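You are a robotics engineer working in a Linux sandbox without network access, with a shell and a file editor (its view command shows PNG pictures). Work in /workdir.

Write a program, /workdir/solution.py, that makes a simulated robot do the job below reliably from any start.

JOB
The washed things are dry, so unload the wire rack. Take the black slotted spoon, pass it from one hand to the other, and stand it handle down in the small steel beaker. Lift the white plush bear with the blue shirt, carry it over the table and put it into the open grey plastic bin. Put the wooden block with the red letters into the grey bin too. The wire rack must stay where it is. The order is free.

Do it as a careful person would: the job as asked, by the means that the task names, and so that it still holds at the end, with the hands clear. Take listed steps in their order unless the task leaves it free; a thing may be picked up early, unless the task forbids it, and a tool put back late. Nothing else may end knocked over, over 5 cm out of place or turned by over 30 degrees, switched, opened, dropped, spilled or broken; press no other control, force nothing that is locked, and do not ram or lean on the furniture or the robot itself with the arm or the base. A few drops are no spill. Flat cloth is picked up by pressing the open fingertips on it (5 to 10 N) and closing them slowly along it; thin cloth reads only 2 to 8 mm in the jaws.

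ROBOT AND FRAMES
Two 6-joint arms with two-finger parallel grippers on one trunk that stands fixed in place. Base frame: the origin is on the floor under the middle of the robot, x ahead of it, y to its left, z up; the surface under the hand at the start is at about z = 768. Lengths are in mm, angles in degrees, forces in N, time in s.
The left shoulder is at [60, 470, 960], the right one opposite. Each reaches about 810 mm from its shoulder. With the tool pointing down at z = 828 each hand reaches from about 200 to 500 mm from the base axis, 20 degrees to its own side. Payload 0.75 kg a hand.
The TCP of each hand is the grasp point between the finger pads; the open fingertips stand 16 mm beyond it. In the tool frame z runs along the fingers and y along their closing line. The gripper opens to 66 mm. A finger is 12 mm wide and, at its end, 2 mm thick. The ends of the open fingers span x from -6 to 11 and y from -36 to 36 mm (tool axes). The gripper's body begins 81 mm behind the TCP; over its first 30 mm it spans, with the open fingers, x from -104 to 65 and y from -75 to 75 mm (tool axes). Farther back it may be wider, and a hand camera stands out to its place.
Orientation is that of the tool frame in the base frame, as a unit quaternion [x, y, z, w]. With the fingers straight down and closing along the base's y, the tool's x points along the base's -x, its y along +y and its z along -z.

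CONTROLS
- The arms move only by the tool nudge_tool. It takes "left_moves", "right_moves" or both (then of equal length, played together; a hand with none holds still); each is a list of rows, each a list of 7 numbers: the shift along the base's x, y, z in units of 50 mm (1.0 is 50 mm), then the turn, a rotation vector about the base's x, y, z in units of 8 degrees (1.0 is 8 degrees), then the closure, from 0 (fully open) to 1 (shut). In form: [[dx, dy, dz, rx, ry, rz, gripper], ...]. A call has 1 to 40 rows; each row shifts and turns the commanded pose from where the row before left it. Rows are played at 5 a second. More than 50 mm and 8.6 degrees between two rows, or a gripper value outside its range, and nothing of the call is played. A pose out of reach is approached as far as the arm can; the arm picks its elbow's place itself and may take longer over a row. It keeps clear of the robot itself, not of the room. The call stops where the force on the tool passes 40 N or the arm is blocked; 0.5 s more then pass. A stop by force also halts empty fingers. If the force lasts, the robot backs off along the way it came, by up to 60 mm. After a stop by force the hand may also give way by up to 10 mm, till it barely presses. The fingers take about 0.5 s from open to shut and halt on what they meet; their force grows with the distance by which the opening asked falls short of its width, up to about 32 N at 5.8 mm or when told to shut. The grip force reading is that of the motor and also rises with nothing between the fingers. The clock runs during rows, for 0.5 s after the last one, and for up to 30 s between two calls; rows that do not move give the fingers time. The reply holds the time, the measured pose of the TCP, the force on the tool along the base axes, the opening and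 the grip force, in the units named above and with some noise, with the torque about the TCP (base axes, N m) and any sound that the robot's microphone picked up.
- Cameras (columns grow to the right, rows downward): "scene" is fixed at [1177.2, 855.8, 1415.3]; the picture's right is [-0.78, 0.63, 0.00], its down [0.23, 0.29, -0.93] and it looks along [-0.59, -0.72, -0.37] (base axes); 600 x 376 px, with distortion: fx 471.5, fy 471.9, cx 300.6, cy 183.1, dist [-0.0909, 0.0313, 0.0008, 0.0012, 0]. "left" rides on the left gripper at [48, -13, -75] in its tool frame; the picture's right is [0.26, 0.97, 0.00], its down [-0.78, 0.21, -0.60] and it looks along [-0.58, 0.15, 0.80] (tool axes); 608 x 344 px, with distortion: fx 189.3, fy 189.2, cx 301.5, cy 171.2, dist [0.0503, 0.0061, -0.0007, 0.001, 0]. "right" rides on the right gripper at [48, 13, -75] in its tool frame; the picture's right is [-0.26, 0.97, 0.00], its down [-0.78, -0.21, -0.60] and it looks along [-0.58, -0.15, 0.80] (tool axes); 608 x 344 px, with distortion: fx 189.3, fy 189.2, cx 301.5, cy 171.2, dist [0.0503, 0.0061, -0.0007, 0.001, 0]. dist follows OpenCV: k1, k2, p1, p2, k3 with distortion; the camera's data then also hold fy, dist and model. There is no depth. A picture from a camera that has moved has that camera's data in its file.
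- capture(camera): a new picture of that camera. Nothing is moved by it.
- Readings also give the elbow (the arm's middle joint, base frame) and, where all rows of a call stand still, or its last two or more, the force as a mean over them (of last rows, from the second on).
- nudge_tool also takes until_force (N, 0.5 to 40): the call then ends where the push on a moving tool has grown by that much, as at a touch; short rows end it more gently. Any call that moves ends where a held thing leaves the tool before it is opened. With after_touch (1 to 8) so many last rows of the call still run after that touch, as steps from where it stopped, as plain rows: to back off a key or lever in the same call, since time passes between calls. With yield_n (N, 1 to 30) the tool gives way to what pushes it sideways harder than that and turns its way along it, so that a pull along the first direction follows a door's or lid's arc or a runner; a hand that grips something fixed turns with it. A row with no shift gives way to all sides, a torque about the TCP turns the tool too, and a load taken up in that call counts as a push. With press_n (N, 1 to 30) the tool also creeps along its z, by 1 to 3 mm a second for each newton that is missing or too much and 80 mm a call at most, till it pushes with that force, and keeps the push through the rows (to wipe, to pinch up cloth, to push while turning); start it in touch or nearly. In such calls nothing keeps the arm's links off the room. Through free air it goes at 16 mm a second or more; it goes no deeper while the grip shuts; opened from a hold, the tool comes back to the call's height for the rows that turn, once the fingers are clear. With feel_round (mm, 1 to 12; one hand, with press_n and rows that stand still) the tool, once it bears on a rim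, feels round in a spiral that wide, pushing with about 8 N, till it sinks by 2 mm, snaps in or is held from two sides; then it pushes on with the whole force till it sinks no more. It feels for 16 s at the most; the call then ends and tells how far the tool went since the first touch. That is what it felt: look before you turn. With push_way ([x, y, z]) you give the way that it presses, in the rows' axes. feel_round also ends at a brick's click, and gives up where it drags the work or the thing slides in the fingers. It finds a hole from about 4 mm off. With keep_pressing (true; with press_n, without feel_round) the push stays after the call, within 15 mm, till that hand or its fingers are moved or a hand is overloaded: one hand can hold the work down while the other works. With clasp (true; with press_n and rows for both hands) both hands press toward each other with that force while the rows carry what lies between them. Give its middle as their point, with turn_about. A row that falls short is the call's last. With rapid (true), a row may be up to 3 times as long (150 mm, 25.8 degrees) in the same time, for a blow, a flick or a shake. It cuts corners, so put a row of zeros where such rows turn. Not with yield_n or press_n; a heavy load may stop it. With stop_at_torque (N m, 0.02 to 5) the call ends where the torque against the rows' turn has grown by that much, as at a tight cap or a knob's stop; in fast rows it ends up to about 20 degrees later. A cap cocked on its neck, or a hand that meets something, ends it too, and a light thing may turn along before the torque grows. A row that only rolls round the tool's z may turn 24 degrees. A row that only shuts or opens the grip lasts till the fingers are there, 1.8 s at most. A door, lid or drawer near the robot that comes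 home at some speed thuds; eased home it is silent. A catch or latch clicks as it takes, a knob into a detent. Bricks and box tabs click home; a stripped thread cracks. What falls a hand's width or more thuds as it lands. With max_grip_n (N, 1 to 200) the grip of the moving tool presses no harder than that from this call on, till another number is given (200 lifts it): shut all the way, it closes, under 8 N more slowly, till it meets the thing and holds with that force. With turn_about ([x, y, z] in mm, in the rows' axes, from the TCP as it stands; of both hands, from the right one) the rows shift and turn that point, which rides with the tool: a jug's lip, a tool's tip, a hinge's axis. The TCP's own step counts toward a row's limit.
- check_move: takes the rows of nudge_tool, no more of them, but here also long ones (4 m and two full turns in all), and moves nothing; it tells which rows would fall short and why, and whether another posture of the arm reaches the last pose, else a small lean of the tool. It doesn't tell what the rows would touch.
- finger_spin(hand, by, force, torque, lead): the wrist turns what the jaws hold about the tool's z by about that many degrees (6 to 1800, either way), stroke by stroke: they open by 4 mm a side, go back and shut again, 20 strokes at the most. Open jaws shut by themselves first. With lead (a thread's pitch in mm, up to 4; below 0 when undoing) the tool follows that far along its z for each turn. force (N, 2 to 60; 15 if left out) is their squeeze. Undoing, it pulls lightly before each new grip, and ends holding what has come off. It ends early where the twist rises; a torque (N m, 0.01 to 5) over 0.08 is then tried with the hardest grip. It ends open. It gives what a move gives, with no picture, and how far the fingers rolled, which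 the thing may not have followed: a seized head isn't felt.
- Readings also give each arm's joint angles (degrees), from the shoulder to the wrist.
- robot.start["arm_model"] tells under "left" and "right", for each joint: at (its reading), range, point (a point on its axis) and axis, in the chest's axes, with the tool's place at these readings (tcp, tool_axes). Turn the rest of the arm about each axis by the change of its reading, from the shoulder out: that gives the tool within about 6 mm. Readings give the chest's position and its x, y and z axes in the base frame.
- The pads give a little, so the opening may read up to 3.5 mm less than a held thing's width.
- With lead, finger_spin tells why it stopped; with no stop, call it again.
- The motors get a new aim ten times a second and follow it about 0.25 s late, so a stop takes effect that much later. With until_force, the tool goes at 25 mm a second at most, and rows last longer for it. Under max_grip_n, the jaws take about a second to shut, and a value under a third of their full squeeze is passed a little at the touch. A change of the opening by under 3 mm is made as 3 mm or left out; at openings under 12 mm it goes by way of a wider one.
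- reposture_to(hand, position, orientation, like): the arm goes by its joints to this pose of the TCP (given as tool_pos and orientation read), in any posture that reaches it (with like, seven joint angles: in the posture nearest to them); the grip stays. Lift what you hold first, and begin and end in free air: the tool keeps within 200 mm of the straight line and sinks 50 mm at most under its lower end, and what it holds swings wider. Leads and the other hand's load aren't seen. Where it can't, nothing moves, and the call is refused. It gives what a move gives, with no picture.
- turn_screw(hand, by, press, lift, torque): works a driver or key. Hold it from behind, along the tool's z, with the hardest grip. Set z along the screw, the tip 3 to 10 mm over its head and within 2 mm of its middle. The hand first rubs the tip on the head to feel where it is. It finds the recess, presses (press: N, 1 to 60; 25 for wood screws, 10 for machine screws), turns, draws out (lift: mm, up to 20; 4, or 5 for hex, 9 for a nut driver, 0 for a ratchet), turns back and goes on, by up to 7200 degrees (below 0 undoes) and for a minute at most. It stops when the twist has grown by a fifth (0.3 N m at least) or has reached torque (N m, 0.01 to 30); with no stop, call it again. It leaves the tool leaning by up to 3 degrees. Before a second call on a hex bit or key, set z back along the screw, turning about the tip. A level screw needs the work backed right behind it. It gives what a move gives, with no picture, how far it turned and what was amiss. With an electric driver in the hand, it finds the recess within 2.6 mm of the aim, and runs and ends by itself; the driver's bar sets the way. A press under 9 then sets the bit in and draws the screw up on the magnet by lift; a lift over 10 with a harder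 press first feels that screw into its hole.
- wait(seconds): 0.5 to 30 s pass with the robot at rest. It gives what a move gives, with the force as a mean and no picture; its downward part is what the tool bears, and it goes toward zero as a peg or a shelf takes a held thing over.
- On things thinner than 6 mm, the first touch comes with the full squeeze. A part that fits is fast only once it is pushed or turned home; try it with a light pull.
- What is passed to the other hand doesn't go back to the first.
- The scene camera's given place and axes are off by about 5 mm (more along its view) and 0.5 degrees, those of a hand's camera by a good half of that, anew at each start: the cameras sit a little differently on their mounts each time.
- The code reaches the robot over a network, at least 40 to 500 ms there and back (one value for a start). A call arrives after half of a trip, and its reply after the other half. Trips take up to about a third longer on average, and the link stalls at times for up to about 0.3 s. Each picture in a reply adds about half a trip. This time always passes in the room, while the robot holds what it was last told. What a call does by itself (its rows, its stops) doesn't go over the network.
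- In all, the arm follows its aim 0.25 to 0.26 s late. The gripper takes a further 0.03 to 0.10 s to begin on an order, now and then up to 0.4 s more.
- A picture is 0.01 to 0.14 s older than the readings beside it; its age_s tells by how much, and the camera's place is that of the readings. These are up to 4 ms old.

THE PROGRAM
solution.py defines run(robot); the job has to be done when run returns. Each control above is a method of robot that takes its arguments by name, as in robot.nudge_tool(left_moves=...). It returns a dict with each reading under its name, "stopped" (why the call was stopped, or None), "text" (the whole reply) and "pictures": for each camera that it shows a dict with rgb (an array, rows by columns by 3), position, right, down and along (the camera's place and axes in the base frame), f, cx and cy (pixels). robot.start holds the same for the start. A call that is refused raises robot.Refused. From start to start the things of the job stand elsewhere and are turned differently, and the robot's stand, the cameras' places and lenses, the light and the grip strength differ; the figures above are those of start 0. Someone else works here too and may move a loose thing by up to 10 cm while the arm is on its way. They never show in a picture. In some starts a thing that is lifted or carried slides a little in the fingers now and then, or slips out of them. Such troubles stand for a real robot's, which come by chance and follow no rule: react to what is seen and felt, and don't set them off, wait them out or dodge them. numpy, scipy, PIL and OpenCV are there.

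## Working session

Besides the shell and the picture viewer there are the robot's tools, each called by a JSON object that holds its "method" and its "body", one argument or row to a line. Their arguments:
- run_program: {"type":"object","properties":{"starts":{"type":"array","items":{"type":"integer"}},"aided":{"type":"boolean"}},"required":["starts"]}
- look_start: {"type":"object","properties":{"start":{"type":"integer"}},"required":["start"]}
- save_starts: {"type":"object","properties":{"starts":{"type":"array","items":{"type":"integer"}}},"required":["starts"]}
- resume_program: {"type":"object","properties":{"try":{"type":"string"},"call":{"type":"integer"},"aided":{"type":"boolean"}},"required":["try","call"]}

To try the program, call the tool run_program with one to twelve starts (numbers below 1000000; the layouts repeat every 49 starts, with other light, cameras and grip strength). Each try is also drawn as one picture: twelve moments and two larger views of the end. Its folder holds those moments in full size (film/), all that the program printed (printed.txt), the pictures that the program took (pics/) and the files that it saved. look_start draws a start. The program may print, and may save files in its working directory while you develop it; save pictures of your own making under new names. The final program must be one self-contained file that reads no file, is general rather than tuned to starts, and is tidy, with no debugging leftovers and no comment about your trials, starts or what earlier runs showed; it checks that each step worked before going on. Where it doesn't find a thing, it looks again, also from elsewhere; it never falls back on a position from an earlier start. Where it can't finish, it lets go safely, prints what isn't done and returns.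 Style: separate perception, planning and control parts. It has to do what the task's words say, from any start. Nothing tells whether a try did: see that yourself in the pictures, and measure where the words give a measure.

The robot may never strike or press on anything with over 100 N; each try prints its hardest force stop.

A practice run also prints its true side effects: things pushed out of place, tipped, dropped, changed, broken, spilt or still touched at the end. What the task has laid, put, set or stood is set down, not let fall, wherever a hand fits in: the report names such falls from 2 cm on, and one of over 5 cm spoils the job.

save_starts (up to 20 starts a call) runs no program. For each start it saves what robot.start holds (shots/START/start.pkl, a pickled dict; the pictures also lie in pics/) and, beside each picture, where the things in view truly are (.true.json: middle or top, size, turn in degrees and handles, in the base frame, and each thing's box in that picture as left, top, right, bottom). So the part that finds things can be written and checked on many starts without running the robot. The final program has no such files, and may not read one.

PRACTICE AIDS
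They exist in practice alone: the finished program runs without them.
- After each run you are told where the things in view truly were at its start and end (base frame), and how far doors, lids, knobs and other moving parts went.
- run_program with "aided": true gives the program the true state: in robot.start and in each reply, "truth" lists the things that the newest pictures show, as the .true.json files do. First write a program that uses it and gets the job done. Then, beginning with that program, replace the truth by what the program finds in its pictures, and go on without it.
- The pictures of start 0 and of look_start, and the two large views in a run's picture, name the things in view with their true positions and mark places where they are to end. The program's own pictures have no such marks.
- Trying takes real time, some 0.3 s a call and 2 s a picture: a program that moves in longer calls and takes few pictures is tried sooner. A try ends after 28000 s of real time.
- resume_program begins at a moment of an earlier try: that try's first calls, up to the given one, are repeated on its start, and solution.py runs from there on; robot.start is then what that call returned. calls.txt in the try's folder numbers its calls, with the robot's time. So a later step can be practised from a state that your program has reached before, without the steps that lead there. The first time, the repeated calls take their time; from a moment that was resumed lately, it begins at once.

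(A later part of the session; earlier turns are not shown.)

```bash
cd /workdir && cat src/30_plan.py src/40_control.py
```

```text
# ---------------------------------------------------------------- planning

CRUISE = TABLE + 145  # what is above this passes over the rack, the bin and the empty beaker
TABLE_MIDDLE, TABLE_REACH = np.array([620, 0, TABLE]), [350, 900]  # this much surely is table
JOINT_LIMITS = np.array([[-120, 120], [13, 150], [31, 155], [-165, 165], [15, 121], [-168, 168]])
JOINT_MARGINS = np.array([20, 8, 22, 60, 20, 25])


class Bulk:
    """The room that a gripper takes up, with what it holds, as convex pieces in the tool frame."""

    def __init__(self, width, thing=None, held=None):
        pieces = gripper_parts(width) + ([held.apply(piece) for piece in thing.pieces] if thing else [])
        planes = [np.unique(ConvexHull(piece).equations.round(4), axis=0) for piece in pieces]
        self.pieces, self.corners, self.planes = pieces, np.concatenate(pieces), np.concatenate(planes)
        self.firsts = np.cumsum([0] + [len(some) for some in planes[:-1]])
        self.box = self.corners.min(0) - 40, self.corners.max(0) + 40

    @cached_property
    def skin(self):
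        middles = [(piece[:, None] + piece[None]).reshape(-1, 3) / 2 for piece in self.pieces if len(piece) <= 16]
        return np.unique(np.concatenate([self.corners] + middles), axis=0)

    def lowest(self, pose):
        return pose.apply(self.corners)[:, 2].min()

    def gap(self, pose, obstacles):
        """The least distance to these points, up to 40; below zero if one is inside."""
        local = pose.local(obstacles)
        local = local[((local > self.box[0]) & (local < self.box[1])).all(1)]
        outside = local @ self.planes[:, :3].T + self.planes[:, 3]
        return np.maximum.reduceat(outside, self.firsts, axis=1).min(initial=40.0)

    def raised(self, pose, height):
        return pose.shifted(UP * max(height - self.lowest(pose), 0))


def backed(pose, distance):
    return pose.shifted(-distance * pose.R[:, 2])


def between(first, last, count):
    return [first.toward(last, share) for share in np.linspace(0, 1, count)]


def tilt_of(axis):
    return float(np.degrees(np.arccos(np.clip(axis[2], -1, 1))))


def blocked(eye, points, blockers):
    """For each point, whether the line of sight to it passes close by one of the blockers."""
    along = (blockers - eye) @ unit(points - eye).T
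    aside = ((blockers - eye) ** 2).sum(1, keepdims=True) - along ** 2
    return ((aside < 20 ** 2) & (along > 0) & (along < np.linalg.norm(points - eye, axis=1) - 30)).any(0)


class Trouble(Exception):
    """A step didn't go as planned."""


class NoRoom(Trouble):
    """The planner has found no way."""


class Planner:
    """Chooses paths of poses that an arm reaches at ease and that keep its gripper off everything."""

    def __init__(self, calibration, side):
        self.calibration, self.side = calibration, side
        self.shoulder = calibration.arms[side].shoulder

    def strain(self, pose):
        """0 well within the joints' limits, 1 for each joint at its limit, infinite beyond."""
        q = self.calibration.joints(self.side, pose)
        room = np.minimum(q - JOINT_LIMITS[:, 0], JOINT_LIMITS[:, 1] - q) / JOINT_MARGINS
        return np.inf if room.min() < 0 else float((np.maximum(1 - room, 0) ** 2).sum())

    def choose(self, purpose, options, bulk, obstacles, wanted=15.0):
        """The best path of the options (cost, path), weighing strain and any gap under the wanted one."""
        best, least = None, 12.0
        for cost, path in sorted(options, key=lambda option: option[0]):
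            if cost >= least:
                break
            cost += max(map(self.strain, path))
            if cost >= least:
                continue
            poses = [pose for ends in zip(path, path[1:]) for pose in between(*ends, 6)] or path
            crowding = 0
            for pose in sorted(poses, key=lambda pose: pose.p[2]):
                crowding = max(crowding, 6 * max(1 - bulk.gap(pose, obstacles) / wanted, 0) ** 2)
                if cost + crowding >= least:
                    break
            else:
                best, least = path, cost + crowding
        if best is None:
            raise NoRoom(f"the {self.side} hand has no room or reach to {purpose}")
        DEBUG(purpose, self, least, best, bulk, obstacles)
        return best

    def route(self, first, last, bulk, height):
        """A way by the joints that stays above a height, but for a steep ramp from a lower end."""
        arm, (foot, *_) = self.calibration.arms[self.side], self.calibration.parts(self.side)
        q_first, q_last = (arm.inverse(foot.inv() @ pose) for pose in (first, last))
        count = int(max(abs(q_last - q_first).max() / 6.5, norm(last.p - first.p) / 33)) + 1
        poses = [foot @ arm.forward(q) for q in np.linspace(q_first, q_last, count + 1)]
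        return [bulk.raised(poses[i], min(height, bulk.lowest(first) + 30 * i, bulk.lowest(last) + 30 * (count - i)))
                for i in range(1, count)] + [last]

    def swing(self, first, last):
        """A cost for how far the joints must turn."""
        return abs(self.calibration.joints(self.side, first) - self.calibration.joints(self.side, last)).max() / 300

    def viewpoint(self, now, bulk, height, view, points, distance, leans, obstacles, blockers, tried):
        """A pose, unlike those tried, from which the camera sees the points past the fingers and against the table."""
        mount, sight, options = self.calibration.mount(self.side), turn([0, -12, 0]) @ UP, []
        middle, points = (points.min(0) + points.max(0)) / 2, points[::len(points) // 40 + 1]
        for yaw, lean, share in product(range(-180, 180, 20), leans, (0.85, 1, 1.25, 1.55, 1.9)):
            R = hand_axes(yaw, lean)
            pose = bulk.raised(Pose(middle - R @ (mount.p + share * distance * sight), R), height)
            camera = pose @ mount
            hidden = 1 - (sample(view.clear, view.project(points, camera)) * ~blocked(camera.p, points, blockers)).mean()
            rays = points - camera.p
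            behind = camera.p + rays * (TABLE - camera.p[2]) / np.minimum(rays[:, 2:], -1)
            astray = (abs(behind - TABLE_MIDDLE)[:, :2] > TABLE_REACH).any(1).mean()
            repeated = sum(norm(pose.p - other.p) < 120 and pose.R[:, 0] @ other.R[:, 0] > 0.5 for other in tried)
            cost = 8 * hidden + 3 * astray + 3 * repeated + ((lean - leans[0]) / 50) ** 2 + 1.5 * abs(share - 1)
            options.append((cost + self.swing(now, pose), [pose]))
        return self.choose("look", options, bulk, obstacles, wanted=40)[0]

    def grasp(self, thing, place, grips, obstacles):
        """The pose above a thing and the pose at it, where the closing fingers pass over whatever lies below it."""
        bulk, options = Bulk(thing.opening), []
        close_by = obstacles[np.linalg.norm(obstacles - place.p, axis=1) < 130]
        for (cost, point, across, most), flip, lean in product(grips, (-90, 90), range(-56, 57, 8)):
            for roll in np.linspace(-most, most, 7):
                R = hand_axes(yaw_of(place.R[:, 0]) + across + flip, lean, roll)
                pose = bulk.raised(Pose(place.apply(point) - thing.sink * UP - R @ PAD, R), TABLE + 2)
                swept = pose.local(close_by) - PAD
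                shallower = 19 - swept[(abs(swept) < [10, thing.opening / 2, 19]).all(1), 2].min(initial=19)
                pose = backed(pose, shallower)
                above = backed(pose, (CRUISE - 15 - bulk.lowest(pose)) / max(-R[2, 2], 0.6))
                unseen = max((place.p - pose.p) @ R[:, 0], 0) / 20
                awkward = (tilt_of(abs(R[:, 2] @ place.R)) / 40) ** 2 + (roll / most) ** 2 + (shallower / 9) ** 2
                options.append((cost + unseen + awkward, [above, pose]))
        return self.choose(f"take the {thing.name}", options, bulk, obstacles)

    def lift(self, now, bulk, obstacles):
        """A way up to the cruising height."""
        options, inward = [], unit(flat(self.shoulder - now.p))
        for side_step, drift in product([np.zeros(3), *(12 * circle(8))], (0, 0.3, 0.6, 0.9)):
            clear = now.shifted(side_step + 25 * UP)
            top = clear.shifted((UP + drift * inward) * max(CRUISE - bulk.lowest(clear), 0))
            options.append((drift + norm(side_step) / 50, [clear, top]))
        try:
            return self.choose("rise", options, bulk, obstacles, wanted=22)
        except NoRoom:
            return [backed(now, 40), bulk.raised(backed(now, 100), CRUISE)]

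    def drop_off(self, now, bulk, thing, held, berths, leans, obstacles):
        """The pose above one of the berths (a point to rest on and a yaw) and the pose that sets a held thing on it."""
        options = []
        for (spot, yaw), lean, roll in product(berths, leans, (-12, 0, 12)):
            R = hand_axes(0, lean, roll) @ held.R
            place = Pose(at_height(spot, TABLE - 50), turn((yaw - yaw_of(R[:, 0])) * UP) @ R)
            pose = bulk.raised(place @ held.inv(), spot[2])
            cost = (tilt_of(abs(R[:, 2])) / 30) ** 2 + (lean / 60) ** 2 + self.swing(now, pose)
            for drift in (0, 0.35):
                way = UP + drift * unit(flat(self.shoulder - pose.p))
                options.append((cost + drift, [pose.shifted(way * (CRUISE - spot[2])), pose]))
        return self.choose(f"set the {thing.name} down", options, bulk, obstacles, wanted=18)

    def receive(self, spoon, flip):
        """Poses that look at a spoon held out, stand before its head, and take the head flat between the pads."""
        # The handle comes to lie a little toward the camera's side, where it shows past the fingertips.
        R = turn([180 * flip, 0, 0]) @ np.array([[0, 0, -1], [-1, 0, 0], [0, 1, 0]]) @ turn([0, -10, 0])
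        grip = spoon @ SPOON.bowl @ Pose(-R @ PAD, R)
        look = (grip @ Pose([35, 0, -130])).twisted(np.r_[55 * unit(np.cross(spoon.R[:, 0], UP)), 0, 0, 0], grip.p)
        return [look, backed(grip, 75), grip]

    def handover(self, giver, held, obstacles):
        """Where the giving hand holds the spoon out to this one, and which way up this hand takes it."""
        options, choices, toward = [], {}, np.sign(self.shoulder[1])
        giving, taking = Bulk(10, SPOON, held), Bulk(OPENING)
        roll = min((turn([angle, 0, 0]) for angle in range(0, 360, 90)), key=lambda R: R[2] @ held.R[2])
        for x, y, yaw, rise, flip in product((400, 450, 500), (-40, 10, 60), (75, 90, 105, 120), (10, 20, 30, 40), (0, 1)):
            spoon = Pose([x, toward * y, TABLE], turn(toward * yaw * UP) @ turn([0, -rise, 0]) @ roll)
            spoon = spoon.shifted(UP * (CRUISE - min(giving.lowest(spoon @ held.inv()),
                                                     taking.lowest(self.receive(spoon, flip)[-1]))))
            offer, path = spoon @ held.inv(), self.receive(spoon, flip)
            spin = abs(self.calibration.joints(self.side, path[-1])[5])
            options.append((giver.strain(offer) + ((rise - 25) / 30) ** 2 + (y / 100) ** 2 + spin / 300, path))
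            choices[id(path)] = offer, flip
        return choices[id(self.choose("take the spoon over", options, taking, obstacles, wanted=30))]

    def insertion(self, now, bulk, held, mouth, obstacles):
        """The spoon's poses, from the beaker's mouth, with the handle's end beside it, over it, in it and on its floor."""
        options, inward = [], unit(flat(self.shoulder - mouth))
        depth = BEAKER.rest - BEAKER.floor - 2
        for spin, tilt, bearing in product(range(0, 360, 15), (0, 6, 12, 18, 24), (-40, 0, 40)):
            way, path = turn(bearing * UP) @ inward, []
            for height, lean in ((45, tilt), (22, tilt), (-12, tilt), (-depth, min(tilt, 11))):
                R = turn(lean * np.cross(UP, way)) @ turn(spin * UP) @ turn([0, -90, 0])
                end = mouth + height * UP + way * np.tan(np.radians(lean)) * (height if height > -depth else height / 2)
                path.append(Pose(end - R @ SPOON.end, R) @ held.inv())
            sideways = unit(flat(path[0].R[:, 1]))
            path[0] = path[0].shifted(55 * sideways * np.sign(sideways[0] * (480 - mouth[0])))
            options.append((((tilt - 3) / 14) ** 2 + abs(bearing) / 200 + self.swing(now, path[0]), path))
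        return [(pose @ held).shifted(-mouth) for pose in self.choose("reach the beaker", options, bulk, obstacles)]

    def lookout(self, rack):
        """A pose out of the other hand's way, from which the camera watches the rack and what is behind it."""
        side = np.sign(self.shoulder[1])
        return Pose([400, side * max(side * rack[1] + 360, 280), TABLE + 320], hand_axes(-side * 85, 38))


# ---------------------------------------------------------------- control

FAST, STEADY, SLOW = (38.0, 8.0), (24.0, 7.0), (10.0, 3.0)  # mm and degrees a row


class Hand:
    """One arm and its gripper, moved in true poses. thing is what it holds, held is that thing's pose in the tool frame."""

    def __init__(self, body, side):
        self.body, self.side, self.plan = body, side, Planner(body.calibration, side)
        self.opening, self.thing, self.held = OPENING, None, None
        self.note(body.robot.start)
        self.aim = self.read

    def note(self, reply):
        self.read = Pose(reply[self.side + "_tool_pos"], Rotation.from_quat(reply[self.side + "_orientation"]).as_matrix())
        self.width = reply[self.side + "_width"]

    @property
    def pose(self):
        return self.body.calibration.true(self.side, self.read)

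    @property
    def bulk(self):
        return Bulk(self.width, self.thing, self.held)

    @property
    def links(self):
        """Points on the upper arm, and points on the forearm."""
        return [(np.linspace(*ends, 10)[:, None] + grid(*[[-28, 28]] * 3)).reshape(-1, 3)
                for ends in self.body.arms[self.side].links(self.pose)]

    @property
    def skin(self):
        return np.concatenate([self.pose.apply(self.bulk.skin), *self.links])

    def play(self, aims, pace, rest=1, **options):
        """Send the commanded pose through these aims. True if something stopped it."""
        rows, last = [], self.aim
        for aim in aims:
            twist = aim.minus(last)
            count = max(1, int(np.ceil(max(norm(twist[3:]) / pace[0], norm(twist[:3]) / pace[1]))))
            rows += [np.r_[twist[3:] / 50, twist[:3] / 8] / count] * count
            last = aim
        rows = [[*map(float, row), 1 - self.opening / OPENING] for row in rows + [np.zeros(6)] * rest]
        self.aim, stopped = last, None
        while rows and not stopped:
            reply = self.body.robot.nudge_tool(**{self.side + "_moves": rows[:40]}, **options)
            self.body.note(reply)
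            rows, stopped = rows[40:], reply["stopped"]
        lag = self.aim.minus(self.read)
        if stopped or norm(lag[3:]) > 32 or norm(lag[:3]) > 9:
            self.aim = self.read
        self.check_hold()
        return bool(stopped)

    def check_hold(self):
        if self.thing and self.width < self.thing.widths[0]:
            thing, self.thing = self.thing, None
            self.body.places[thing] = Pose(at_height(self.pose.apply(self.held.p), TABLE + thing.rest))
            raise Trouble(f"the {thing.name} has slipped out of the {self.side} hand")

    def go(self, *poses, pace=FAST):
        """Move through true poses in free air. The joints' friction can set off a stop, so it goes on after one."""
        for _ in range(3):
            if not self.play([self.body.calibration.reading(self.side, pose) for pose in poses], pace):
                return
            misses = [pose.minus(self.pose) for pose in poses]
            nearest = np.argmin([4 * norm(miss[:3]) + norm(miss[3:]) for miss in misses])
            poses, pace = poses[nearest:], STEADY if pace is FAST else SLOW
        raise Trouble(f"the {self.side} arm is blocked")

    def travel(self, pose):
        self.go(*self.plan.route(self.pose, pose, self.bulk, self.body.cruise), pace=STEADY if self.thing else FAST)

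    def creep(self, *poses, pace=SLOW, **options):
        """Short moves that keep up the lead which the command has over the joints. True if a touch ended them."""
        lead = self.aim.minus(self.read)
        return self.play([self.body.calibration.reading(self.side, pose).twisted(lead) for pose in poses], pace, **options)

    def near(self, pose, within):
        miss = pose.minus(self.pose)
        return norm(miss[3:]) < within and norm(miss[:3]) < within / 2

    def settle(self, pose, within=3.0, tries=3):
        for _ in range(tries):
            if not self.near(pose, within):
                self.creep(pose)

    def ease(self, pose, within=2.0):
        """Feel the way to a pose; it ends early where something holds the hand back. Gives the distance left."""
        stalls, force = 0, 20
        for _ in range(7):
            before = self.pose
            touched = self.creep(pose, until_force=force)
            force = min(force + 9 * touched, 38)  # the joints' friction can feel like a touch
            stalls = stalls + 1 + touched if norm(self.pose.p - before.p) < 1 else 0
            if self.near(pose, within) or stalls >= 3:
                break
        return norm(pose.p - self.pose.p)

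    def grip(self, opening):
        self.opening = opening
        self.play([], SLOW, rest=3)

    def take(self, thing, place):
        """Close on a thing at this place and check that it is in the fingers."""
        self.grip(0)
        if not thing.widths[0] <= self.width <= thing.widths[1]:
            self.grip(OPENING)
            raise Trouble(f"the {self.side} hand has missed the {thing.name}")
        self.thing, self.held = thing, thing.seated(self.pose.inv() @ place, self.width)
        self.body.places.pop(thing, None)

    def release(self, opening=OPENING):
        self.thing = None
        self.grip(opening)


class Body:
    """The robot with both hands and its cameras, and where it last saw the rack and the things that lie about."""

    def __init__(self, robot):
        self.robot, self.rack, self.scene_pose, self.places = robot, None, None, {}
        self.arms = {side: Kinematics(robot.start, side) for side in SIDES}
        self.calibration = Calibration(self.arms)
        self.hands = {side: Hand(self, side) for side in SIDES}

    def note(self, reply):
        for hand in self.hands.values():
            hand.note(reply)

    def other(self, hand):
        return self.hands[SIDES[1 - SIDES.index(hand.side)]]

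    @property
    def cruise(self):
        """The height above which a hand passes over everything on the table."""
        return max([CRUISE] + [place.apply(thing.skin)[:, 2].max() + 30 for thing, place in self.places.items()])

    def obstacles(self, hand=None, but=()):
        """Points on all that stands on the table and, for a hand, on the other arm."""
        points = [place.apply(thing.core * thing.skin) for thing, place in self.places.items() if thing not in but]
        return np.concatenate([self.rack.apply(RACK_POINTS), self.other(hand).skin if hand else NOTHING, *points])

    def view(self, camera, picture, own_only=False):
        """A picture with the pose that its camera is thought to have, and with what the robot hides marked."""
        own = self.hands.get(camera)
        view = View(picture, self.calibration.camera(camera, own.read) if own else self.scene_pose)
        for hand in [own] if own_only else self.hands.values():
            parts = gripper_parts(hand.width)[:2 if hand is own else None]
            if hand.thing not in (None, SPOON):
                parts += [hand.held.apply(1.1 * piece[::3]) for piece in hand.thing.pieces]
            elif hand.thing and hand is own and SPOON.by_head(hand.held):
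                parts.append(hand.held.apply(SPOON.pieces[1]))
            for part in parts:
                view.hide(hand.pose.apply(part), 3 if own else 2)
            if hand is not own:
                for link in hand.links:
                    view.hide(np.r_[link[:8], link[-8:]], 1)
        return view

    def look(self, camera, picture=None):
        """A new view; that of a hand's camera also checks the calibration and the rack's place."""
        picture = picture or self.robot.capture(camera=camera)["pictures"][camera]
        view, hand = self.view(camera, picture), self.hands.get(camera)
        if hand and hand.width > 60:
            self.calibration.learn_mount(camera, view, hand.width)
            view.pose = self.calibration.camera(camera, hand.read)
        if hand and self.rack:
            self.align(hand, view)
        return view

    def align(self, hand, view):
        rough = self.calibration.doubt(hand.side, hand.read) > 1.2
        fit = RackFit(view, self.rack, hand.pose.p, [5] * 3 + [15] * 3 if rough else [1] * 3 + [4] * 3, search=rough)
        view.fitted = fit.good and self.calibration.learn_pose(hand.side, hand.read, fit)
        if view.fitted:
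            view.pose = fit.pose
        elif not rough and fit.seen > 150:
            found = find_rack(view, least=0.5)
            if found and norm(found[0].p - self.rack.p) < 130:
                spin = (yaw_of(found[0].R[:, 0]) - yaw_of(self.rack.R[:, 0]) + 90) % 180 - 90
                DEBUG("rack moved", found[0].minus(self.rack))
                self.rack, view.pose = self.rack.twisted(np.r_[0, 0, spin, found[0].p - self.rack.p]), found[1]
```

```bash
cd /workdir && cat src/50_job.py
```

```text
# ---------------------------------------------------------------- the job

ATTEMPTS = 5
MOVED, STRAYED = 130, 330  # how far from its last place a thing is sought at first, and at most


class Job:
    """The right hand empties the rack; the left hand watches the bin for it and takes the spoon over."""

    def __init__(self, robot):
        self.body = Body(robot)
        self.places = self.body.places
        self.right, self.left = (self.body.hands[side] for side in SIDES)
        self.handled, self.passed = set(), False

    # ------------------------------------------------------------ finding things

    def find_landmark(self):
        body = self.body
        for camera in ("scene", "scene", *SIDES):
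            if camera in SIDES:
                body.hands[camera].travel(body.hands[camera].plan.lookout(np.zeros(3)))
            found = find_rack(body.look(camera), least=0.22)
            if found:
                body.rack, body.scene_pose = found[0], found[1] if camera == "scene" else None
                return
        raise Trouble("the rack is not to be seen")

    def get_bearings(self):
        """Calibrate both hands on the rack, and find all the things."""
        body = self.body
        views = [body.look(camera) for camera in ("scene", *SIDES)]
        self.park(self.left)
        views.append(body.look(self.left.side))
        views.append(self.view_from(self.right, body.rack.apply(RACK_POINTS * [1, 1, 0]), 400, BIN.leans))
        for thing in (BEAR, BLOCK, SPOON):
            seen = find(thing, views, body.rack.p, 220)
            DEBUG("hint", thing, seen)
            if seen.fits:
                self.places[thing] = seen.pose
            else:
                self.locate(self.right, thing, seen.pose)
        for hand, thing in ((self.right, BIN), (self.left, BEAKER)):
            beside = body.rack.shifted([0, np.sign(hand.plan.shoulder[1]) * 380, thing.rest])
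            seen = find(thing, views, beside.p, STRAYED)
            DEBUG("hint", thing, seen)
            self.locate(hand, thing, seen.pose if seen.fits else beside)

    def park(self, hand):
        """Take an empty hand out of the other's way."""
        pose = hand.plan.lookout(self.body.rack.p)
        if not hand.thing and not hand.near(pose, 40):
            hand.travel(pose)

    def view_from(self, hand, points, distance, leans, tried=(), room=NOTHING):
        """Move a hand to where its camera sees these points, and look. room is where the other hand is going to be."""
        body = self.body
        frame = body.view(hand.side, body.robot.start["pictures"][hand.side], own_only=True)
        obstacles, blockers = np.r_[body.obstacles(hand), room], room if len(room) else body.other(hand).skin
        wish = frame, points, distance, leans, obstacles, blockers, tried
        hand.travel(hand.plan.viewpoint(hand.pose, hand.bulk, body.cruise, *wish))
        return body.look(hand.side)

    def spot(self, thing, views, near, radius=MOVED):
        """Seek a thing in these views and note its place; False if it isn't surely seen."""
        seen = find(thing, views, near, radius)
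        DEBUG("spot", thing, seen)
        if seen.sure:
            self.places[thing] = seen.pose
        return seen.sure

    def locate(self, hand, thing, place=None):
        """Look at a thing's last place. If it isn't there, look by turns at the likest match and at unseen ground."""
        place = place or self.places.get(thing) or self.body.rack
        last, tried, sought, distance = at_height(place.p, TABLE), [], [], thing.distance
        ground = last + grid(*[np.arange(-STRAYED, STRAYED + 1, 30)] * 2, [0])
        unseen = sorted(ground[ground[:, 0] > TABLE_FRONT + 40], key=lambda point: norm(point - last))
        for attempt in range(8):
            view = self.view_from(hand, place.apply(thing.skin), distance, thing.leans, tried)
            if self.spot(thing, [view], place.p):
                return view
            tried.append(hand.pose)
            unseen = [point for point, seen in zip(unseen, view.sees(np.array(unseen))) if not seen] or [last]
            guess = find(thing, [view, self.body.look("scene")], last, STRAYED)
            DEBUG("hint", thing, guess)
            promising = guess.sure or (attempt % 2 == 0 and guess.contrast > thing.clearly / 2)
            if promising and sum(norm(guess.pose.p - other) < 50 for other in sought) < 2:
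                place, distance = guess.pose, thing.distance
                sought.append(place.p)
            else:
                place, distance = Pose(unseen[0] + thing.rest * UP), 400
        raise Trouble(f"the {thing.name} is not to be seen")

    def survey(self, hand, thing):
        """Find a thing from several sides, since it may have fallen and lean on something."""
        place, views, tried = self.places[thing], [], []
        for _ in range(6):
            views.append(self.view_from(hand, place.apply(thing.skin), 1.2 * thing.distance, thing.leans, tried))
            tried.append(hand.pose)
            seen = max((find(thing, views[-4:], place.p, 180, pitch) for pitch in thing.pitches), key=lambda s: s.total)
            DEBUG("spot", thing, seen)
            DEBUG("second", seen.second)
            place = seen.pose if seen.fits else place
            if len(views) > 2 and seen.second > 0.75 * thing.clearly:
                self.places[thing] = place
                return views[-1]
        return self.locate(hand, thing)

    def confirm(self, hand, thing, planned):
        """Look at a thing from close by. Gives its shift from the planned place, or None if the plan no longer holds."""
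        place = self.places[thing]
        seen = follow(thing, [(self.body.look(hand.side), place)], Pose(), [2, 2, 4, 5, 5, 2])
        DEBUG("confirm", thing, seen, place)
        place = place @ seen.pose
        change = place.minus(planned)
        if not seen.fits or norm(change[3:]) > 15 or abs(change[2]) > 12:
            return None
        self.places[thing] = place
        return flat(change[3:])

    def stays(self, thing, views, seeker):
        """Tell if a thing still is at its place in these views. If it isn't, the seeker finds the new one."""
        last = self.places[thing]
        seen = find(thing, views, last.p, MOVED)
        DEBUG("hint", thing, seen)
        still = seen.contrast > thing.clearly / 3 and thing.apart(seen.pose, last) < 20
        if seen.sure:
            self.places[thing] = seen.pose
        elif not still:
            self.locate(seeker, thing)
        return still

    def measure_held(self, hand, views, spread):
        """Find how the spoon lies in a hand."""
        sights, pivot = [(view, hand.pose) for view in views], hand.held.local(PAD) * [1, 0, 0]
        seen = follow(SPOON, sights, hand.held, spread, pivot)
        DEBUG("held", SPOON, seen, hand.pose, hand)
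        if seen.contrast < 0.75:
            farther = follow(SPOON, sights, hand.held, 2.5 * np.array(spread), pivot)
            DEBUG("held", SPOON, farther, hand.pose, hand)
            if farther.contrast > seen.contrast + 0.05:
                seen = farther
        if not seen.fits:
            raise Trouble(f"the spoon is not to be seen in the {hand.side} hand")
        hand.held = seen.pose

    # ------------------------------------------------------------ taking and putting

    def pick(self, hand, thing, grips):
        """Take a thing from where it lies and lift it clear."""
        body = self.body
        self.park(body.other(hand))
        for _ in range(3):
            view = self.survey(hand, thing) if thing in self.handled else self.locate(hand, thing)
            self.handled.add(thing)
            for other, place in list(self.places.items()):
                if other is not thing and view.sees(place.apply(other.skin)).mean() > 0.8:
                    self.spot(other, [view], place.p)
            place = self.places[thing]
            above, grip = hand.plan.grasp(thing, place, grips, body.obstacles(hand, but=[thing]))
            hand.travel(above)
            hand.settle(above, within=6, tries=1)
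            shift = self.confirm(hand, thing, place)
            if shift is None:
                continue
            hand.creep(backed(grip, 55).shifted(shift), pace=STEADY)
            hand.settle(backed(grip, 55).shifted(shift), tries=2)
            shift = self.confirm(hand, thing, place)
            if shift is not None:
                break
            hand.go(above)
        else:
            raise Trouble(f"the {thing.name} doesn't stay in view")
        hand.opening = thing.opening
        short = hand.ease(grip.shifted(shift))
        DEBUG("eased", hand, grip.shifted(shift))
        if short > 12:
            raise Trouble(f"something keeps the {hand.side} hand from the {thing.name}")
        hand.take(thing, self.places[thing])
        DEBUG("took", hand)
        self.rise(hand)

    def rise(self, hand):
        """Bring a hand up to the cruising height, if it is below."""
        bulk = hand.bulk
        if bulk.lowest(hand.pose) < CRUISE - 30:
            clear, top = hand.plan.lift(hand.pose, bulk, self.body.obstacles(hand))
            hand.go(clear, top, pace=SLOW)
            hand.settle(top, within=10, tries=1)

    def set_down(self, hand, above, down):
        """Lower a held thing till it rests, let it go, and draw the hand back."""
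        thing = hand.thing
        short = hand.ease(down.shifted(-3 * UP), within=4)
        DEBUG("eased", hand, down)
        if short > 45:
            raise Trouble(f"something keeps the {thing.name} from coming down")
        self.places[thing] = hand.pose @ hand.held
        hand.release(thing.opening)
        hand.go(above, pace=STEADY)
        hand.release()

    def put_in_bin(self, hand):
        body, thing = self.body, hand.thing
        for attempt in range(4):
            box = self.places[BIN]
            berths = [(at_height(box.apply(spot), TABLE + BIN.floor), yaw_of(box.R[:, 0]) + yaw)
                      for spot, yaw in thing.berths()]
            wish = hand.pose, hand.bulk, thing, hand.held, berths, range(-32, 33, 8)
            try:
                above, down = hand.plan.drop_off(*wish, body.obstacles())
            except NoRoom:
                above, down = hand.plan.drop_off(*wish, body.obstacles(but=[BEAR, BLOCK]))
            hand.travel(above)
            hand.settle(above, within=6, tries=1)
            if attempt == 0:
                self.view_from(self.left, box.apply(BIN.skin), BIN.distance, (30, 45, 55))
            if self.stays(BIN, [body.look(camera) for camera in ("scene", *SIDES)], self.left):
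                hand.creep(above.toward(down, 0.7), pace=STEADY)
                return self.set_down(hand, above, down)
        raise Trouble("the bin doesn't stay in view")

    def stow(self, thing):
        """Bring a thing from the rack into the bin, and see that it lies there."""
        hand = self.right
        if BIN not in self.places:
            self.locate(hand, BIN)
        if hand.thing is not thing:
            self.pick(hand, thing, thing.grips())
        self.put_in_bin(hand)
        self.locate(hand, thing)
        if not BIN.holds(self.places[BIN], self.places[thing].p):
            raise Trouble(f"the {thing.name} is not in the bin")

    # ------------------------------------------------------------ the spoon

    def pass_spoon(self):
        """Hold the spoon out by its handle, and take it by its head."""
        body, giver, taker = self.body, self.right, self.left
        self.park(taker)
        giver.held = SPOON.seated(giver.held, giver.width)
        offer, flip = taker.plan.handover(giver.plan, giver.held, body.obstacles())
        giver.travel(offer)
        taker.travel(taker.plan.receive(giver.pose @ giver.held, flip)[0])
        self.measure_held(giver, [body.look(side) for side in SIDES], [14, 10, 3, 6, 2, 4])
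        spoon = giver.pose @ giver.held
        _, before, grip = taker.plan.receive(spoon, flip)
        try:
            taker.go(backed(grip, 110), before, pace=STEADY)
            taker.settle(before, tries=2)
            DEBUG("look", body, taker.side)
            short = taker.ease(grip, within=3)
            DEBUG("eased", taker, grip)
            DEBUG("look", body, taker.side)
            if short > 12:
                raise Trouble("something keeps the left hand from the spoon")
            taker.take(SPOON, spoon)
        except Trouble:
            taker.go(backed(grip, 110), pace=STEADY)
            raise
        DEBUG("took", taker)
        DEBUG("look", body, taker.side)
        self.passed = True
        giver.release()
        giver.go(backed(giver.pose, 110), pace=STEADY)
        taker.check_hold()
        self.measure_held(taker, [body.look(side) for side in SIDES], [6, 8, 8, 5, 4, 3])

    def carrying(self, spoon):
        """The left hand's pose that gives the spoon this pose from the beaker's mouth."""
        return spoon.shifted(self.places[BEAKER].p) @ self.left.held.inv()

    def line_up(self):
        """Bring the spoon beside the beaker while the right hand watches. Gives the spoon's poses from there on."""
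        body, hand, watcher = self.body, self.left, self.right
        if BEAKER not in self.places:
            self.locate(watcher, BEAKER)
        for _ in range(3):
            beaker = self.places[BEAKER]
            course = hand.plan.insertion(hand.pose, Bulk(hand.width), hand.held, beaker.p, body.obstacles())
            path = [self.carrying(spoon) for spoon in course]
            handles = [(pose @ hand.held).apply(SPOON.pieces[0][::3]) for pose in path[:2]]
            watched = np.concatenate([beaker.apply(BEAKER.skin[::5]), *handles])
            room = np.concatenate([pose.apply(Bulk(hand.width).skin) for pose in path[:3]])
            self.view_from(watcher, watched, 310, (15, 0, 30, 45), room=room)
            hand.travel(path[0])
            hand.settle(path[0], within=6, tries=1)
            views = [body.look(side) for side in SIDES]
            if self.stays(BEAKER, views[:1], watcher):
                self.measure_held(hand, views, [4, 5, 8, 6, 3, 2])
                return course[1:]
        raise Trouble("the beaker doesn't stay in view")

    def hover(self, over):
        """Hold the spoon over the beaker till a new look at both shows them in line."""
        hand = self.left
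        for _ in range(3):
            hand.settle(self.carrying(over))
            DEBUG("eased", hand, self.carrying(over))
            views = [self.body.look(side) for side in SIDES]
            if not self.stays(BEAKER, views[:1], self.right):
                break
            beaker = self.places[BEAKER].apply(BEAKER.skin[::5])
            self.measure_held(hand, [view.without(beaker) for view in views], [2, 2, 3, 3, 1, 1])
            if hand.near(self.carrying(over), 12):
                return
        raise Trouble("the spoon and the beaker don't stay in line")

    def lower(self, over, inside, bottom):
        """Feel the spoon down to the beaker's floor, and see that the beaker is still round it."""
        hand = self.left
        path = [self.carrying(spoon) for spoon in (over, inside, inside.toward(bottom, 0.5), bottom)]
        for step, pose in enumerate(path[1:]):
            short = hand.ease(pose, within=5)
            DEBUG("eased", hand, pose)
            if short > 20:
                hand.creep(*path[step::-1])
                raise Trouble("something keeps the spoon out of the beaker")
        seen = find(BEAKER, [self.body.look(self.right.side)], self.places[BEAKER].p, MOVED)
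        DEBUG("hint", BEAKER, seen)
        if seen.sure and BEAKER.apart(seen.pose, self.places[BEAKER]) > 30:
            hand.creep(*path[::-1])
            raise Trouble("the beaker has been moved")

    def stand_spoon(self):
        """Lower the spoon into the beaker, let it go there, and draw the hand back."""
        hand = self.left
        over, inside, bottom = self.line_up()
        try:
            self.hover(over)
            self.lower(over, inside, bottom)
        except Trouble:
            if hand.thing:
                raise
        self.places[SPOON] = bottom.shifted(self.places[BEAKER].p)
        hand.release()
        hand.go(backed(hand.pose, 60), pace=SLOW)
        hand.go(backed(hand.pose, 40))

    def spoon_stands(self):
        """Tell if two views show the spoon upright in the beaker; if need be, look from several sides."""
        if tilt_of(self.places[SPOON].R[:, 0]) > 45:
            return False
        beaker, tried = self.places[BEAKER], []
        views = [self.body.look(camera) for camera in ("scene", *SIDES)]
        for _ in range(3):
            seen = find_standing(views, beaker)
            DEBUG("stands", SPOON, seen)
            DEBUG("second", seen.second)
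            if seen.second > 0.7:
                return True
            tried.append(self.left.pose)
            views.append(self.view_from(self.left, beaker.apply(BEAKER.skin) + 100 * UP, 280, BEAKER.leans, tried))
        return find_standing(views, beaker).second > 0.7

    def pick_again(self):
        """Take up by its neck the spoon that the left hand has lost; if that is hemmed in, lay it elsewhere first."""
        try:
            self.pick(self.left, SPOON, SPOON.neck_grips())
        except NoRoom:
            self.pick(self.left, SPOON, SPOON.grips())
            self.let_go()
            self.pick(self.left, SPOON, SPOON.neck_grips())

    def move_spoon(self):
        if not self.passed:
            if not self.right.thing:
                self.pick(self.right, SPOON, SPOON.grips())
            self.pass_spoon()
        elif not self.left.thing:
            if self.spoon_stands():
                return
            self.pick_again()
        self.stand_spoon()
        if not self.spoon_stands():
            raise Trouble("the spoon doesn't stand in the beaker")

    # ------------------------------------------------------------ the whole

    def attempt(self, step, *arguments):
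        """Do a step, trying again after a trouble. True if it is done."""
        for _ in range(ATTEMPTS):
            try:
                self.recover()
                step(*arguments)
                return True
            except (Trouble, self.body.robot.Refused) as trouble:
                print("Trouble:", trouble)
        return False

    def recover(self):
        """Open the empty hands, and bring both up to where they move freely."""
        for hand in (self.left, self.right):
            if not hand.thing and hand.opening < OPENING:
                hand.release()
            if self.body.rack:
                self.rise(hand)

    def let_go(self):
        """Set down on the table whatever a hand still holds."""
        for hand in (self.left, self.right):
            if hand.thing:
                self.park(self.body.other(hand))
                spots = grid([400, 480, 560], np.sign(hand.plan.shoulder[1]) * np.arange(0, 500, 80), [TABLE])
                berths = list(product(spots, range(0, 360, 60)))
                above, down = hand.plan.drop_off(hand.pose, hand.bulk, hand.thing, hand.held, berths,
                                                 range(-60, 61, 30), self.body.obstacles(hand))
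                hand.travel(above)
                self.set_down(hand, above, down)

    def do(self):
        steps = {"bear into the bin": (self.stow, BEAR), "block into the bin": (self.stow, BLOCK),
                 "spoon into the beaker": (self.move_spoon,)}
        undone = list(steps)
        if self.attempt(self.find_landmark):
            self.attempt(self.get_bearings)
            for name, step in steps.items():
                if self.attempt(*step):
                    undone.remove(name)
                elif not self.attempt(self.let_go):
                    break
        print("Not done: " + ", ".join(undone) if undone else "All done.")


def run(robot):
    Job(robot).do()
```

```bash
cd /workdir && sed -n 285,344p src/20_view.py; sed -n 1,32p src/25_things.py; cat dev/logwrap.py; cat dev/faults.py; cat /tmp/plan.py
```

```text
    def offsets(self, side, pose, joints, sag):
        return joints + sag * (norm(flat(pose.p - self.arms[side].shoulder)) / 250 - 2) * np.eye(6)[1]

    def true(self, side, read, state=None):
        arm, (foot, joints, sag, _) = self.arms[side], self.parts(side, state)
        return foot @ arm.forward(arm.inverse(read) + self.offsets(side, read, joints, sag))

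    def joints(self, side, true):
        """The joint angles that are read where the hand truly has this pose."""
        foot, joints, sag, _ = self.parts(side)
        pose = foot.inv() @ true
        return self.arms[side].inverse(pose) - self.offsets(side, pose, joints, sag)

    def reading(self, side, true):
        return self.arms[side].forward(self.joints(side, true))

    def mount(self, side, state=None):
        return self.parts(side, state)[3]

    def camera(self, side, read, state=None):
        return self.true(side, read, state) @ self.mount(side, state)

    def slope(self, function, state):
        here = function(state)
        return here, np.array([function(state + 0.05 * step) - here for step in np.eye(len(state))]).T / 0.05

    def doubt(self, side, read):
        """How many degrees the camera's axes may still be off."""
        expected = self.camera(side, read)
        _, slope = self.slope(lambda state: self.camera(side, read, state).minus(expected)[:3], self.state)
        return float(np.sqrt(np.trace(slope @ self.covariance @ slope.T)))

    def update(self, miss, noise):
        """Take in a measurement, given as a function of the state that should be zero; False if it is absurd."""
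        state = self.state
        for _ in range(2):
            here, slope = self.slope(miss, state)
            surprise, spread = slope @ (state - self.state) - here, slope @ self.covariance @ slope.T + noise
            gain = self.covariance @ slope.T @ np.linalg.inv(spread)
            state = self.state + gain @ surprise
        if surprise @ np.linalg.solve(spread, surprise) > 60:
            return False
        self.covariance = self.covariance - gain @ slope @ self.covariance
        self.adopt(state)
        return True

    def learn_mount(self, side, view, width):
        """Learn the camera's mount from where the fingertips show."""
        for sign in (-1, 1):
            outline = fingertip_outline(sign, width)
            corners = fingertip_corners(view, view.pose.apply(self.mount(side).local(outline)))
            if corners is not None:
                self.update(lambda state: (view.project(outline[1:3], self.mount(side, state)) - corners).ravel(),
                            0.8 ** 2 * np.eye(4))

    def learn_pose(self, side, read, fit):
        """Learn from a camera's pose as it was fitted to the rack; False if the two don't agree."""
        self.covariance = self.covariance + self.DRIFT
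        return self.update(lambda state: self.camera(side, read, state).minus(fit.pose), fit.covariance + self.PLAY)


# ---------------------------------------------------------------- perception: the things

def circle(count):
    return np.array([heading(yaw) for yaw in np.arange(count) * 360 / count])


def edge(look, points, outward, slack, depth=np.inf, weight=1.0):
    """Probes across an outline: just inside it the picture should have the look, just outside not."""
    return look, points - outward * np.minimum(slack, depth), points + outward * slack, weight


def ball_edge(look, middle, radii, eye, slack, count):
    toward = unit((eye - middle) / radii)
    across = unit(np.cross(toward, [1.0, 0.01, 0.0]))
    ring = circle(count)
    outline = (ring[:, :1] * across + ring[:, 1:2] * np.cross(toward, across)) * radii
    return edge(look, middle + outline, unit(outline), slack, depth=20)


def ball_skin(middle, radii):
    directions = grid(*[np.linspace(-1, 1, 7)] * 3)
    return middle + unit(directions[abs(directions).max(1) == 1]) * radii


class Thing:
    """What is known of a thing beforehand, in its own frame.

    look: how the picture looks at its origin      rest: the origin's height over the table
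    period: the yaw after which it looks the same  cell: the steps of a search, in mm and degrees
    wobble: the roll, pitch and rise it may have   clearly: the contrast that its outline must have


# ---- development only: record the run
import pickle as _pickle, time as _time
np.set_printoptions(precision=1, suppress=True, linewidth=200)
VIEWS = []; EVENTS = []; _G = {}; _LINES = []; FAULTS = None
import builtins as _b, re as _re
def print(*a):
    l = ' '.join(str(x) for x in a); _LINES.append(l)
    m = _re.search(r'TRUTH .* (\[[^\]]*\]) -> (\[[^\]]*\])', l)
    if m and np.abs(np.array(eval(m[1])) - eval(m[2])).max() > (4 if 'rack' in l or 'beaker' in l or 'bin' in l else 24) or (not l.startswith(' ') and not l.startswith('cpu')) or 'FAULT' in l or 'rack moved' in l or 'text:' in l:
        _b.print(l[:170] if l.startswith(' ') or 'rec' not in _G else '[%d] %s' % (len(_G['rec'].log) - 1, l))
_NAMES = {'beaker':'steel beaker','bin':'grey toy bin','block':'letter block','spoon':'slotted spoon','bear':'plush toy'}
def _truth(rep):
    for t in rep.get('truth') or []:
        if 'centre' in t and t['name'] in list(_NAMES.values()) + ['wire rack']:
            T = _G['T']; old = T.get(t['name'])
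            b = _G.get('body'); heldn = [_NAMES[h.thing.name] for h in b.hands.values() if h.thing] if b else []
            if old and np.abs(np.array(t['centre']) - old['centre']).max() > 2.5 and t['name'] not in heldn:
                print('    [%d] TRUTH %s' % (len(_G['rec'].log) - 1, t['name']), old['centre'], '->', t['centre'], t.get('yaw'), t.get('tilt'))
            T[t['name']] = t; _G['T0'].setdefault(t['name'], t)
def _true_pose(th):
    T = _G['T']; n = _NAMES[th.name]
    if n not in T or 'W' not in _G: return None
    t = T[n]; c = np.array(t['centre']); W = _G['W']
    if th is BEAR:
        k = np.array(t['corners']); ax = unit(flat(k[:2].mean(0) - k[2:].mean(0))); return W @ Pose(c + ax * 0, turn([0, 0, yaw_of(ax)]))
    if th is SPOON: return W @ Pose(c, turn([0, 0, t['yaw'] - 90]))
    if th is not BLOCK: c[2] = TABLE + th.rest
    return W @ Pose(c, turn([0, 0, t['yaw']]))
def DEBUG(what, *a):
    if 'rec' not in _G: return
    n = len(_G['rec'].log) - 1; b = _G['body']; tt = [r[2]['t'] for r in _G['rec'].log if 't' in r[2]][-1]
    if 'W' not in _G and b.rack is not None and 'wire rack' in _G['T0']:
        t = _G['T0']['wire rack']; _G['W'] = b.rack @ Pose(at_height(t['centre'], TABLE), turn([0, 0, t['yaw'] + 90])).inv()
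    head = '  [%d %.0fs] %s' % (n, tt, what)
    if what == 'look' and isinstance(a[0], Body): a[0].look(a[1]); return
    if what in ('hint', 'spot', 'confirm', 'held', 'stands'):
        th, seen = a[:2]; pose = a[2] @ seen.pose if len(a) > 2 else seen.pose; t = _true_pose(th); e = ''
        if t is not None:
            dy = yaw_of(pose.R[:, 0]) - yaw_of(t.R[:, 0]); dy = (dy + th.period / 2) % th.period - th.period / 2 if th.period else 0
            e = 'err %s' % np.r_[(pose.apply([4, 0, -2]) if th is SPOON else pose.p) - t.p, dy]
        if what == 'held': e += ' change %s tip %s tilt %.0f/%s' % (seen.pose.minus(a[3].held)[:3], seen.pose.apply(SPOON.end), tilt_of(pose.R[:, 0]), _G['T'].get('slotted spoon', {}).get('tilt'))
        print(head, th.name, 'c %.2f s %.2f v %.2f' % (seen.contrast, seen.shown, seen.in_view), 'sure' if seen.sure else 'fits' if seen.fits else 'NO', pose.p, e)
        EVENTS.append(dict(what=what, n=n, thing=th.name, pose=(pose.p, pose.R), view=len(VIEWS) - 1, true=None if t is None else (t.p, t.R)))
    elif what == 'eased': print(head, a[0].side, a[0].pose.minus(a[1]), 'F', np.array([r[2] for r in _G['rec'].log if 't' in r[2]][-1][a[0].side + '_wrist_force']))
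    elif what == 'took': print(head, a[0].side, 'width', a[0].width, a[0].held.p)
    elif isinstance(a[0], Planner):
        pl, cost, path, bulk, ob = a
        if what not in ('look', 'rise') or cost > 3:
            print(head, pl.side, 'cost %.1f gap %.0f' % (cost, min(bulk.gap(p, ob) for p in path)), pl.calibration.joints(pl.side, path[-1]).round().astype(int), 'z', (path[-1].R[:, 2] * 100).round().astype(int))
    else: print(head, *a)
class _Rec:
    def __init__(s, r):
        s._r = r; s.start = r.start; s.Refused = r.Refused; s.log = [('start', {}, dict(r.start))]
    def __getattr__(s, name):
        def call(**kw):
            rep = getattr(s._r, name)(**kw); s.log.append((name, kw, dict(rep))); _truth(rep); _snap(len(s.log) - 1)
            if rep.get('stopped'): print('    [%d] stopped:' % (len(s.log) - 1), rep['stopped'][:150])
            for l in rep.get('text', '').split('\n'):
                if ':' in l and l.split(':')[0].split('_')[0].split()[0] not in ('t', 'left', 'right', 'chest', 'stops', 'stopped') or (':' not in l and l not in ('taken', '')):
                    print('    [%d] text:' % (len(s.log) - 1), l[:200])
            return rep
        return call
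_look = Body.look
def _look2(self, side, *a, **k):
    _G['body'] = self
    v = _look(self, side, *a, **k)
    VIEWS.append(dict(n=len(self.robot.log) - 1, side=side, pose=(v.pose.p, v.pose.R), fitted=getattr(v, 'fitted', None), rack=(self.rack.p, self.rack.R) if self.rack is not None else None,
                      hands={h: (x.pose.p, x.pose.R, x.width) for h, x in self.hands.items()}, clear=np.packbits(v.clear > .5)))
    return v
Body.look = _look2
STATES = {}; RESUME = None
def _snap(n):
    j = _G.get('job')
    if not j or j.body.rack is None: return
    b = j.body; P = lambda p: None if p is None else (p.p, p.R)
    STATES[n] = dict(state=b.calibration.state, cov=b.calibration.covariance, rack=P(b.rack), scene=P(b.scene_pose), places={t.name: P(p) for t, p in b.places.items()},
                     hands={s: (P(h.aim), h.opening, h.thing and h.thing.name, P(h.held)) for s, h in b.hands.items()}, passed=j.passed)
def run(robot):
    rec = _Rec(robot); _G.clear(); _G.update(rec=rec, T={}, T0={}); VIEWS.clear(); EVENTS.clear(); STATES.clear(); t0 = _time.process_time()
    try:
        if RESUME:
            log, _, _, states = _pickle.load(open('/workdir/runs/%s/log.pkl' % RESUME[0], 'rb')); s = states[RESUME[1]]
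            now = rec.start; rec.start = log[0][2]; rec.log[0] = ('start', {}, {**rec.start, **{k: v for k, v in now.items() if k != 'pictures'}})
            for entry in log[:RESUME[1] + 1]:
                for t in entry[2].get('truth') or []: _G['T'][t['name']] = t; _G['T0'].setdefault(t['name'], t)
            job = _G['job'] = Job(rec); b = _G['body'] = job.body; P = lambda p: None if p is None else Pose(*p); TH = {t.name: t for t in (BEAKER, BIN, BLOCK, BEAR, SPOON)}
            b.note(now if 'left_width' in now else [e[2] for e in log[:RESUME[1] + 1] if 'left_width' in e[2]][-1])
            b.calibration.adopt(s['state']); b.calibration.covariance = s['cov']; b.rack, b.scene_pose = P(s['rack']), P(s['scene']); job.passed = s['passed']
            b.places.update({TH[n]: P(p) for n, p in s['places'].items()})
            for side, (aim, opening, thing, held) in s['hands'].items():
                h = b.hands[side]; h.aim, h.opening, h.thing, h.held = P(aim), opening, TH.get(thing), P(held)
            RESUME[2](job)
        else:
            _truth(robot.start); job = _G['job'] = Job(rec)
            if FAULTS: FAULTS(job)
            job.do()
    finally:
        _pickle.dump((rec.log, VIEWS, EVENTS, STATES), open('log.pkl', 'wb'))
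        print('cpu %.0f s' % (_time.process_time() - t0)); open('debug.txt', 'w').write('\n'.join(_LINES) + '\n'); _LINES.clear()


# ---- development only: practise the recovery steps
def _start_no(start):
    import glob
    for f in glob.glob('/workdir/shots/*/start.pkl'):
        s = _pickle.load(open(f, 'rb'))
        if np.allclose(s['pictures']['scene']['position'], start['pictures']['scene']['position'], atol=0.05): return int(f.split('/')[-2])
def _drop(hand):
    th = hand.thing; print('    FAULT drop', th.name, hand.side, hand.pose.p)
    for g in (0.0, 1.0):
        r = hand.body.robot.nudge_tool(**{hand.side + '_moves': [[0, 0, 0, 0, 0, 0, g]] * 3}); hand.body.note(r)
    hand.check_hold()
def _faults(job):
    no = _start_no(job.body.robot.start); todo = list(PLAN.get(no, [])); rng = np.random.default_rng(no); print('    FAULT plan', no, todo)
    def due(*key):
        for t in todo:
            if t[:len(key)] == key: todo.remove(t); return t[len(key):] or (None,)
    def misplace(th, d=None):
        step = (d or rng.uniform(40, 100)) * heading(rng.uniform(0, 360)); job.places[th] = job.places[th].twisted(np.r_[0, 0, rng.uniform(-20, 20) * (th is not BEAKER), step]); print('    FAULT belief', th.name, step)
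    for hand in (job.left, job.right):
        def travel(pose, hand=hand, plain=hand.travel):
            if hand.thing:
                d = due('drop', hand.thing.name, hand.side)
                if d:
                    way = hand.plan.route(hand.pose, pose, hand.bulk, hand.body.cruise); k = int(round(d[0] * len(way)))
                    if k: hand.go(*way[:k], pace=STEADY)
                    _drop(hand)
            plain(pose)
        hand.travel = travel
        def take(thing, place, hand=hand, plain=hand.take):
            plain(thing, place)
            d = due('low', thing.name, hand.side)
            if d: hand.go(hand.pose.shifted(UP * d[0]), pace=SLOW); _drop(hand)
        hand.take = take
    def locate(hand, thing, place=None, plain=job.locate):
        if thing in job.places and place is None and (d := due('before', thing.name)): misplace(thing, *d)
        view = plain(hand, thing, place)
        if place is None and (d := due('after', thing.name)): misplace(thing, *d)
        return view
    job.locate = locate
    if due('skip'): job.stow = lambda thing: None
    def put_in_bin(hand, plain=job.put_in_bin):
        if d := due('bin', hand.thing.name): misplace(BIN, *d)
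        plain(hand)
    job.put_in_bin = put_in_bin
    def line_up(plain=job.line_up):
        if d := due('beaker', 'line'): misplace(BEAKER, *d)
        return plain()
    job.line_up = line_up
    def hover(over, plain=job.hover):
        if d := due('beaker', 'hover'): misplace(BEAKER, *d)
        return plain(over)
    job.hover = hover
FAULTS = _faults
PLAN = {
 37: [('skip',),('drop','spoon','right',1.0),('drop','spoon','left',0.0)],
 38: [('skip',),('drop','spoon','right',0.5),('drop','spoon','left',0.5)],
 39: [('skip',),('drop','spoon','right',0.7),('drop','spoon','left',0.25)],
 40: [('skip',),('drop','spoon','right',0.3),('drop','spoon','left',1.0)],
 41: [('skip',),('drop','spoon','right',1.0),('drop','spoon','left',0.75)],
 42: [('skip',),('drop','spoon','left',0.0)],
}
for _k in PLAN: PLAN[_k] = PLAN[_k][1:]
```

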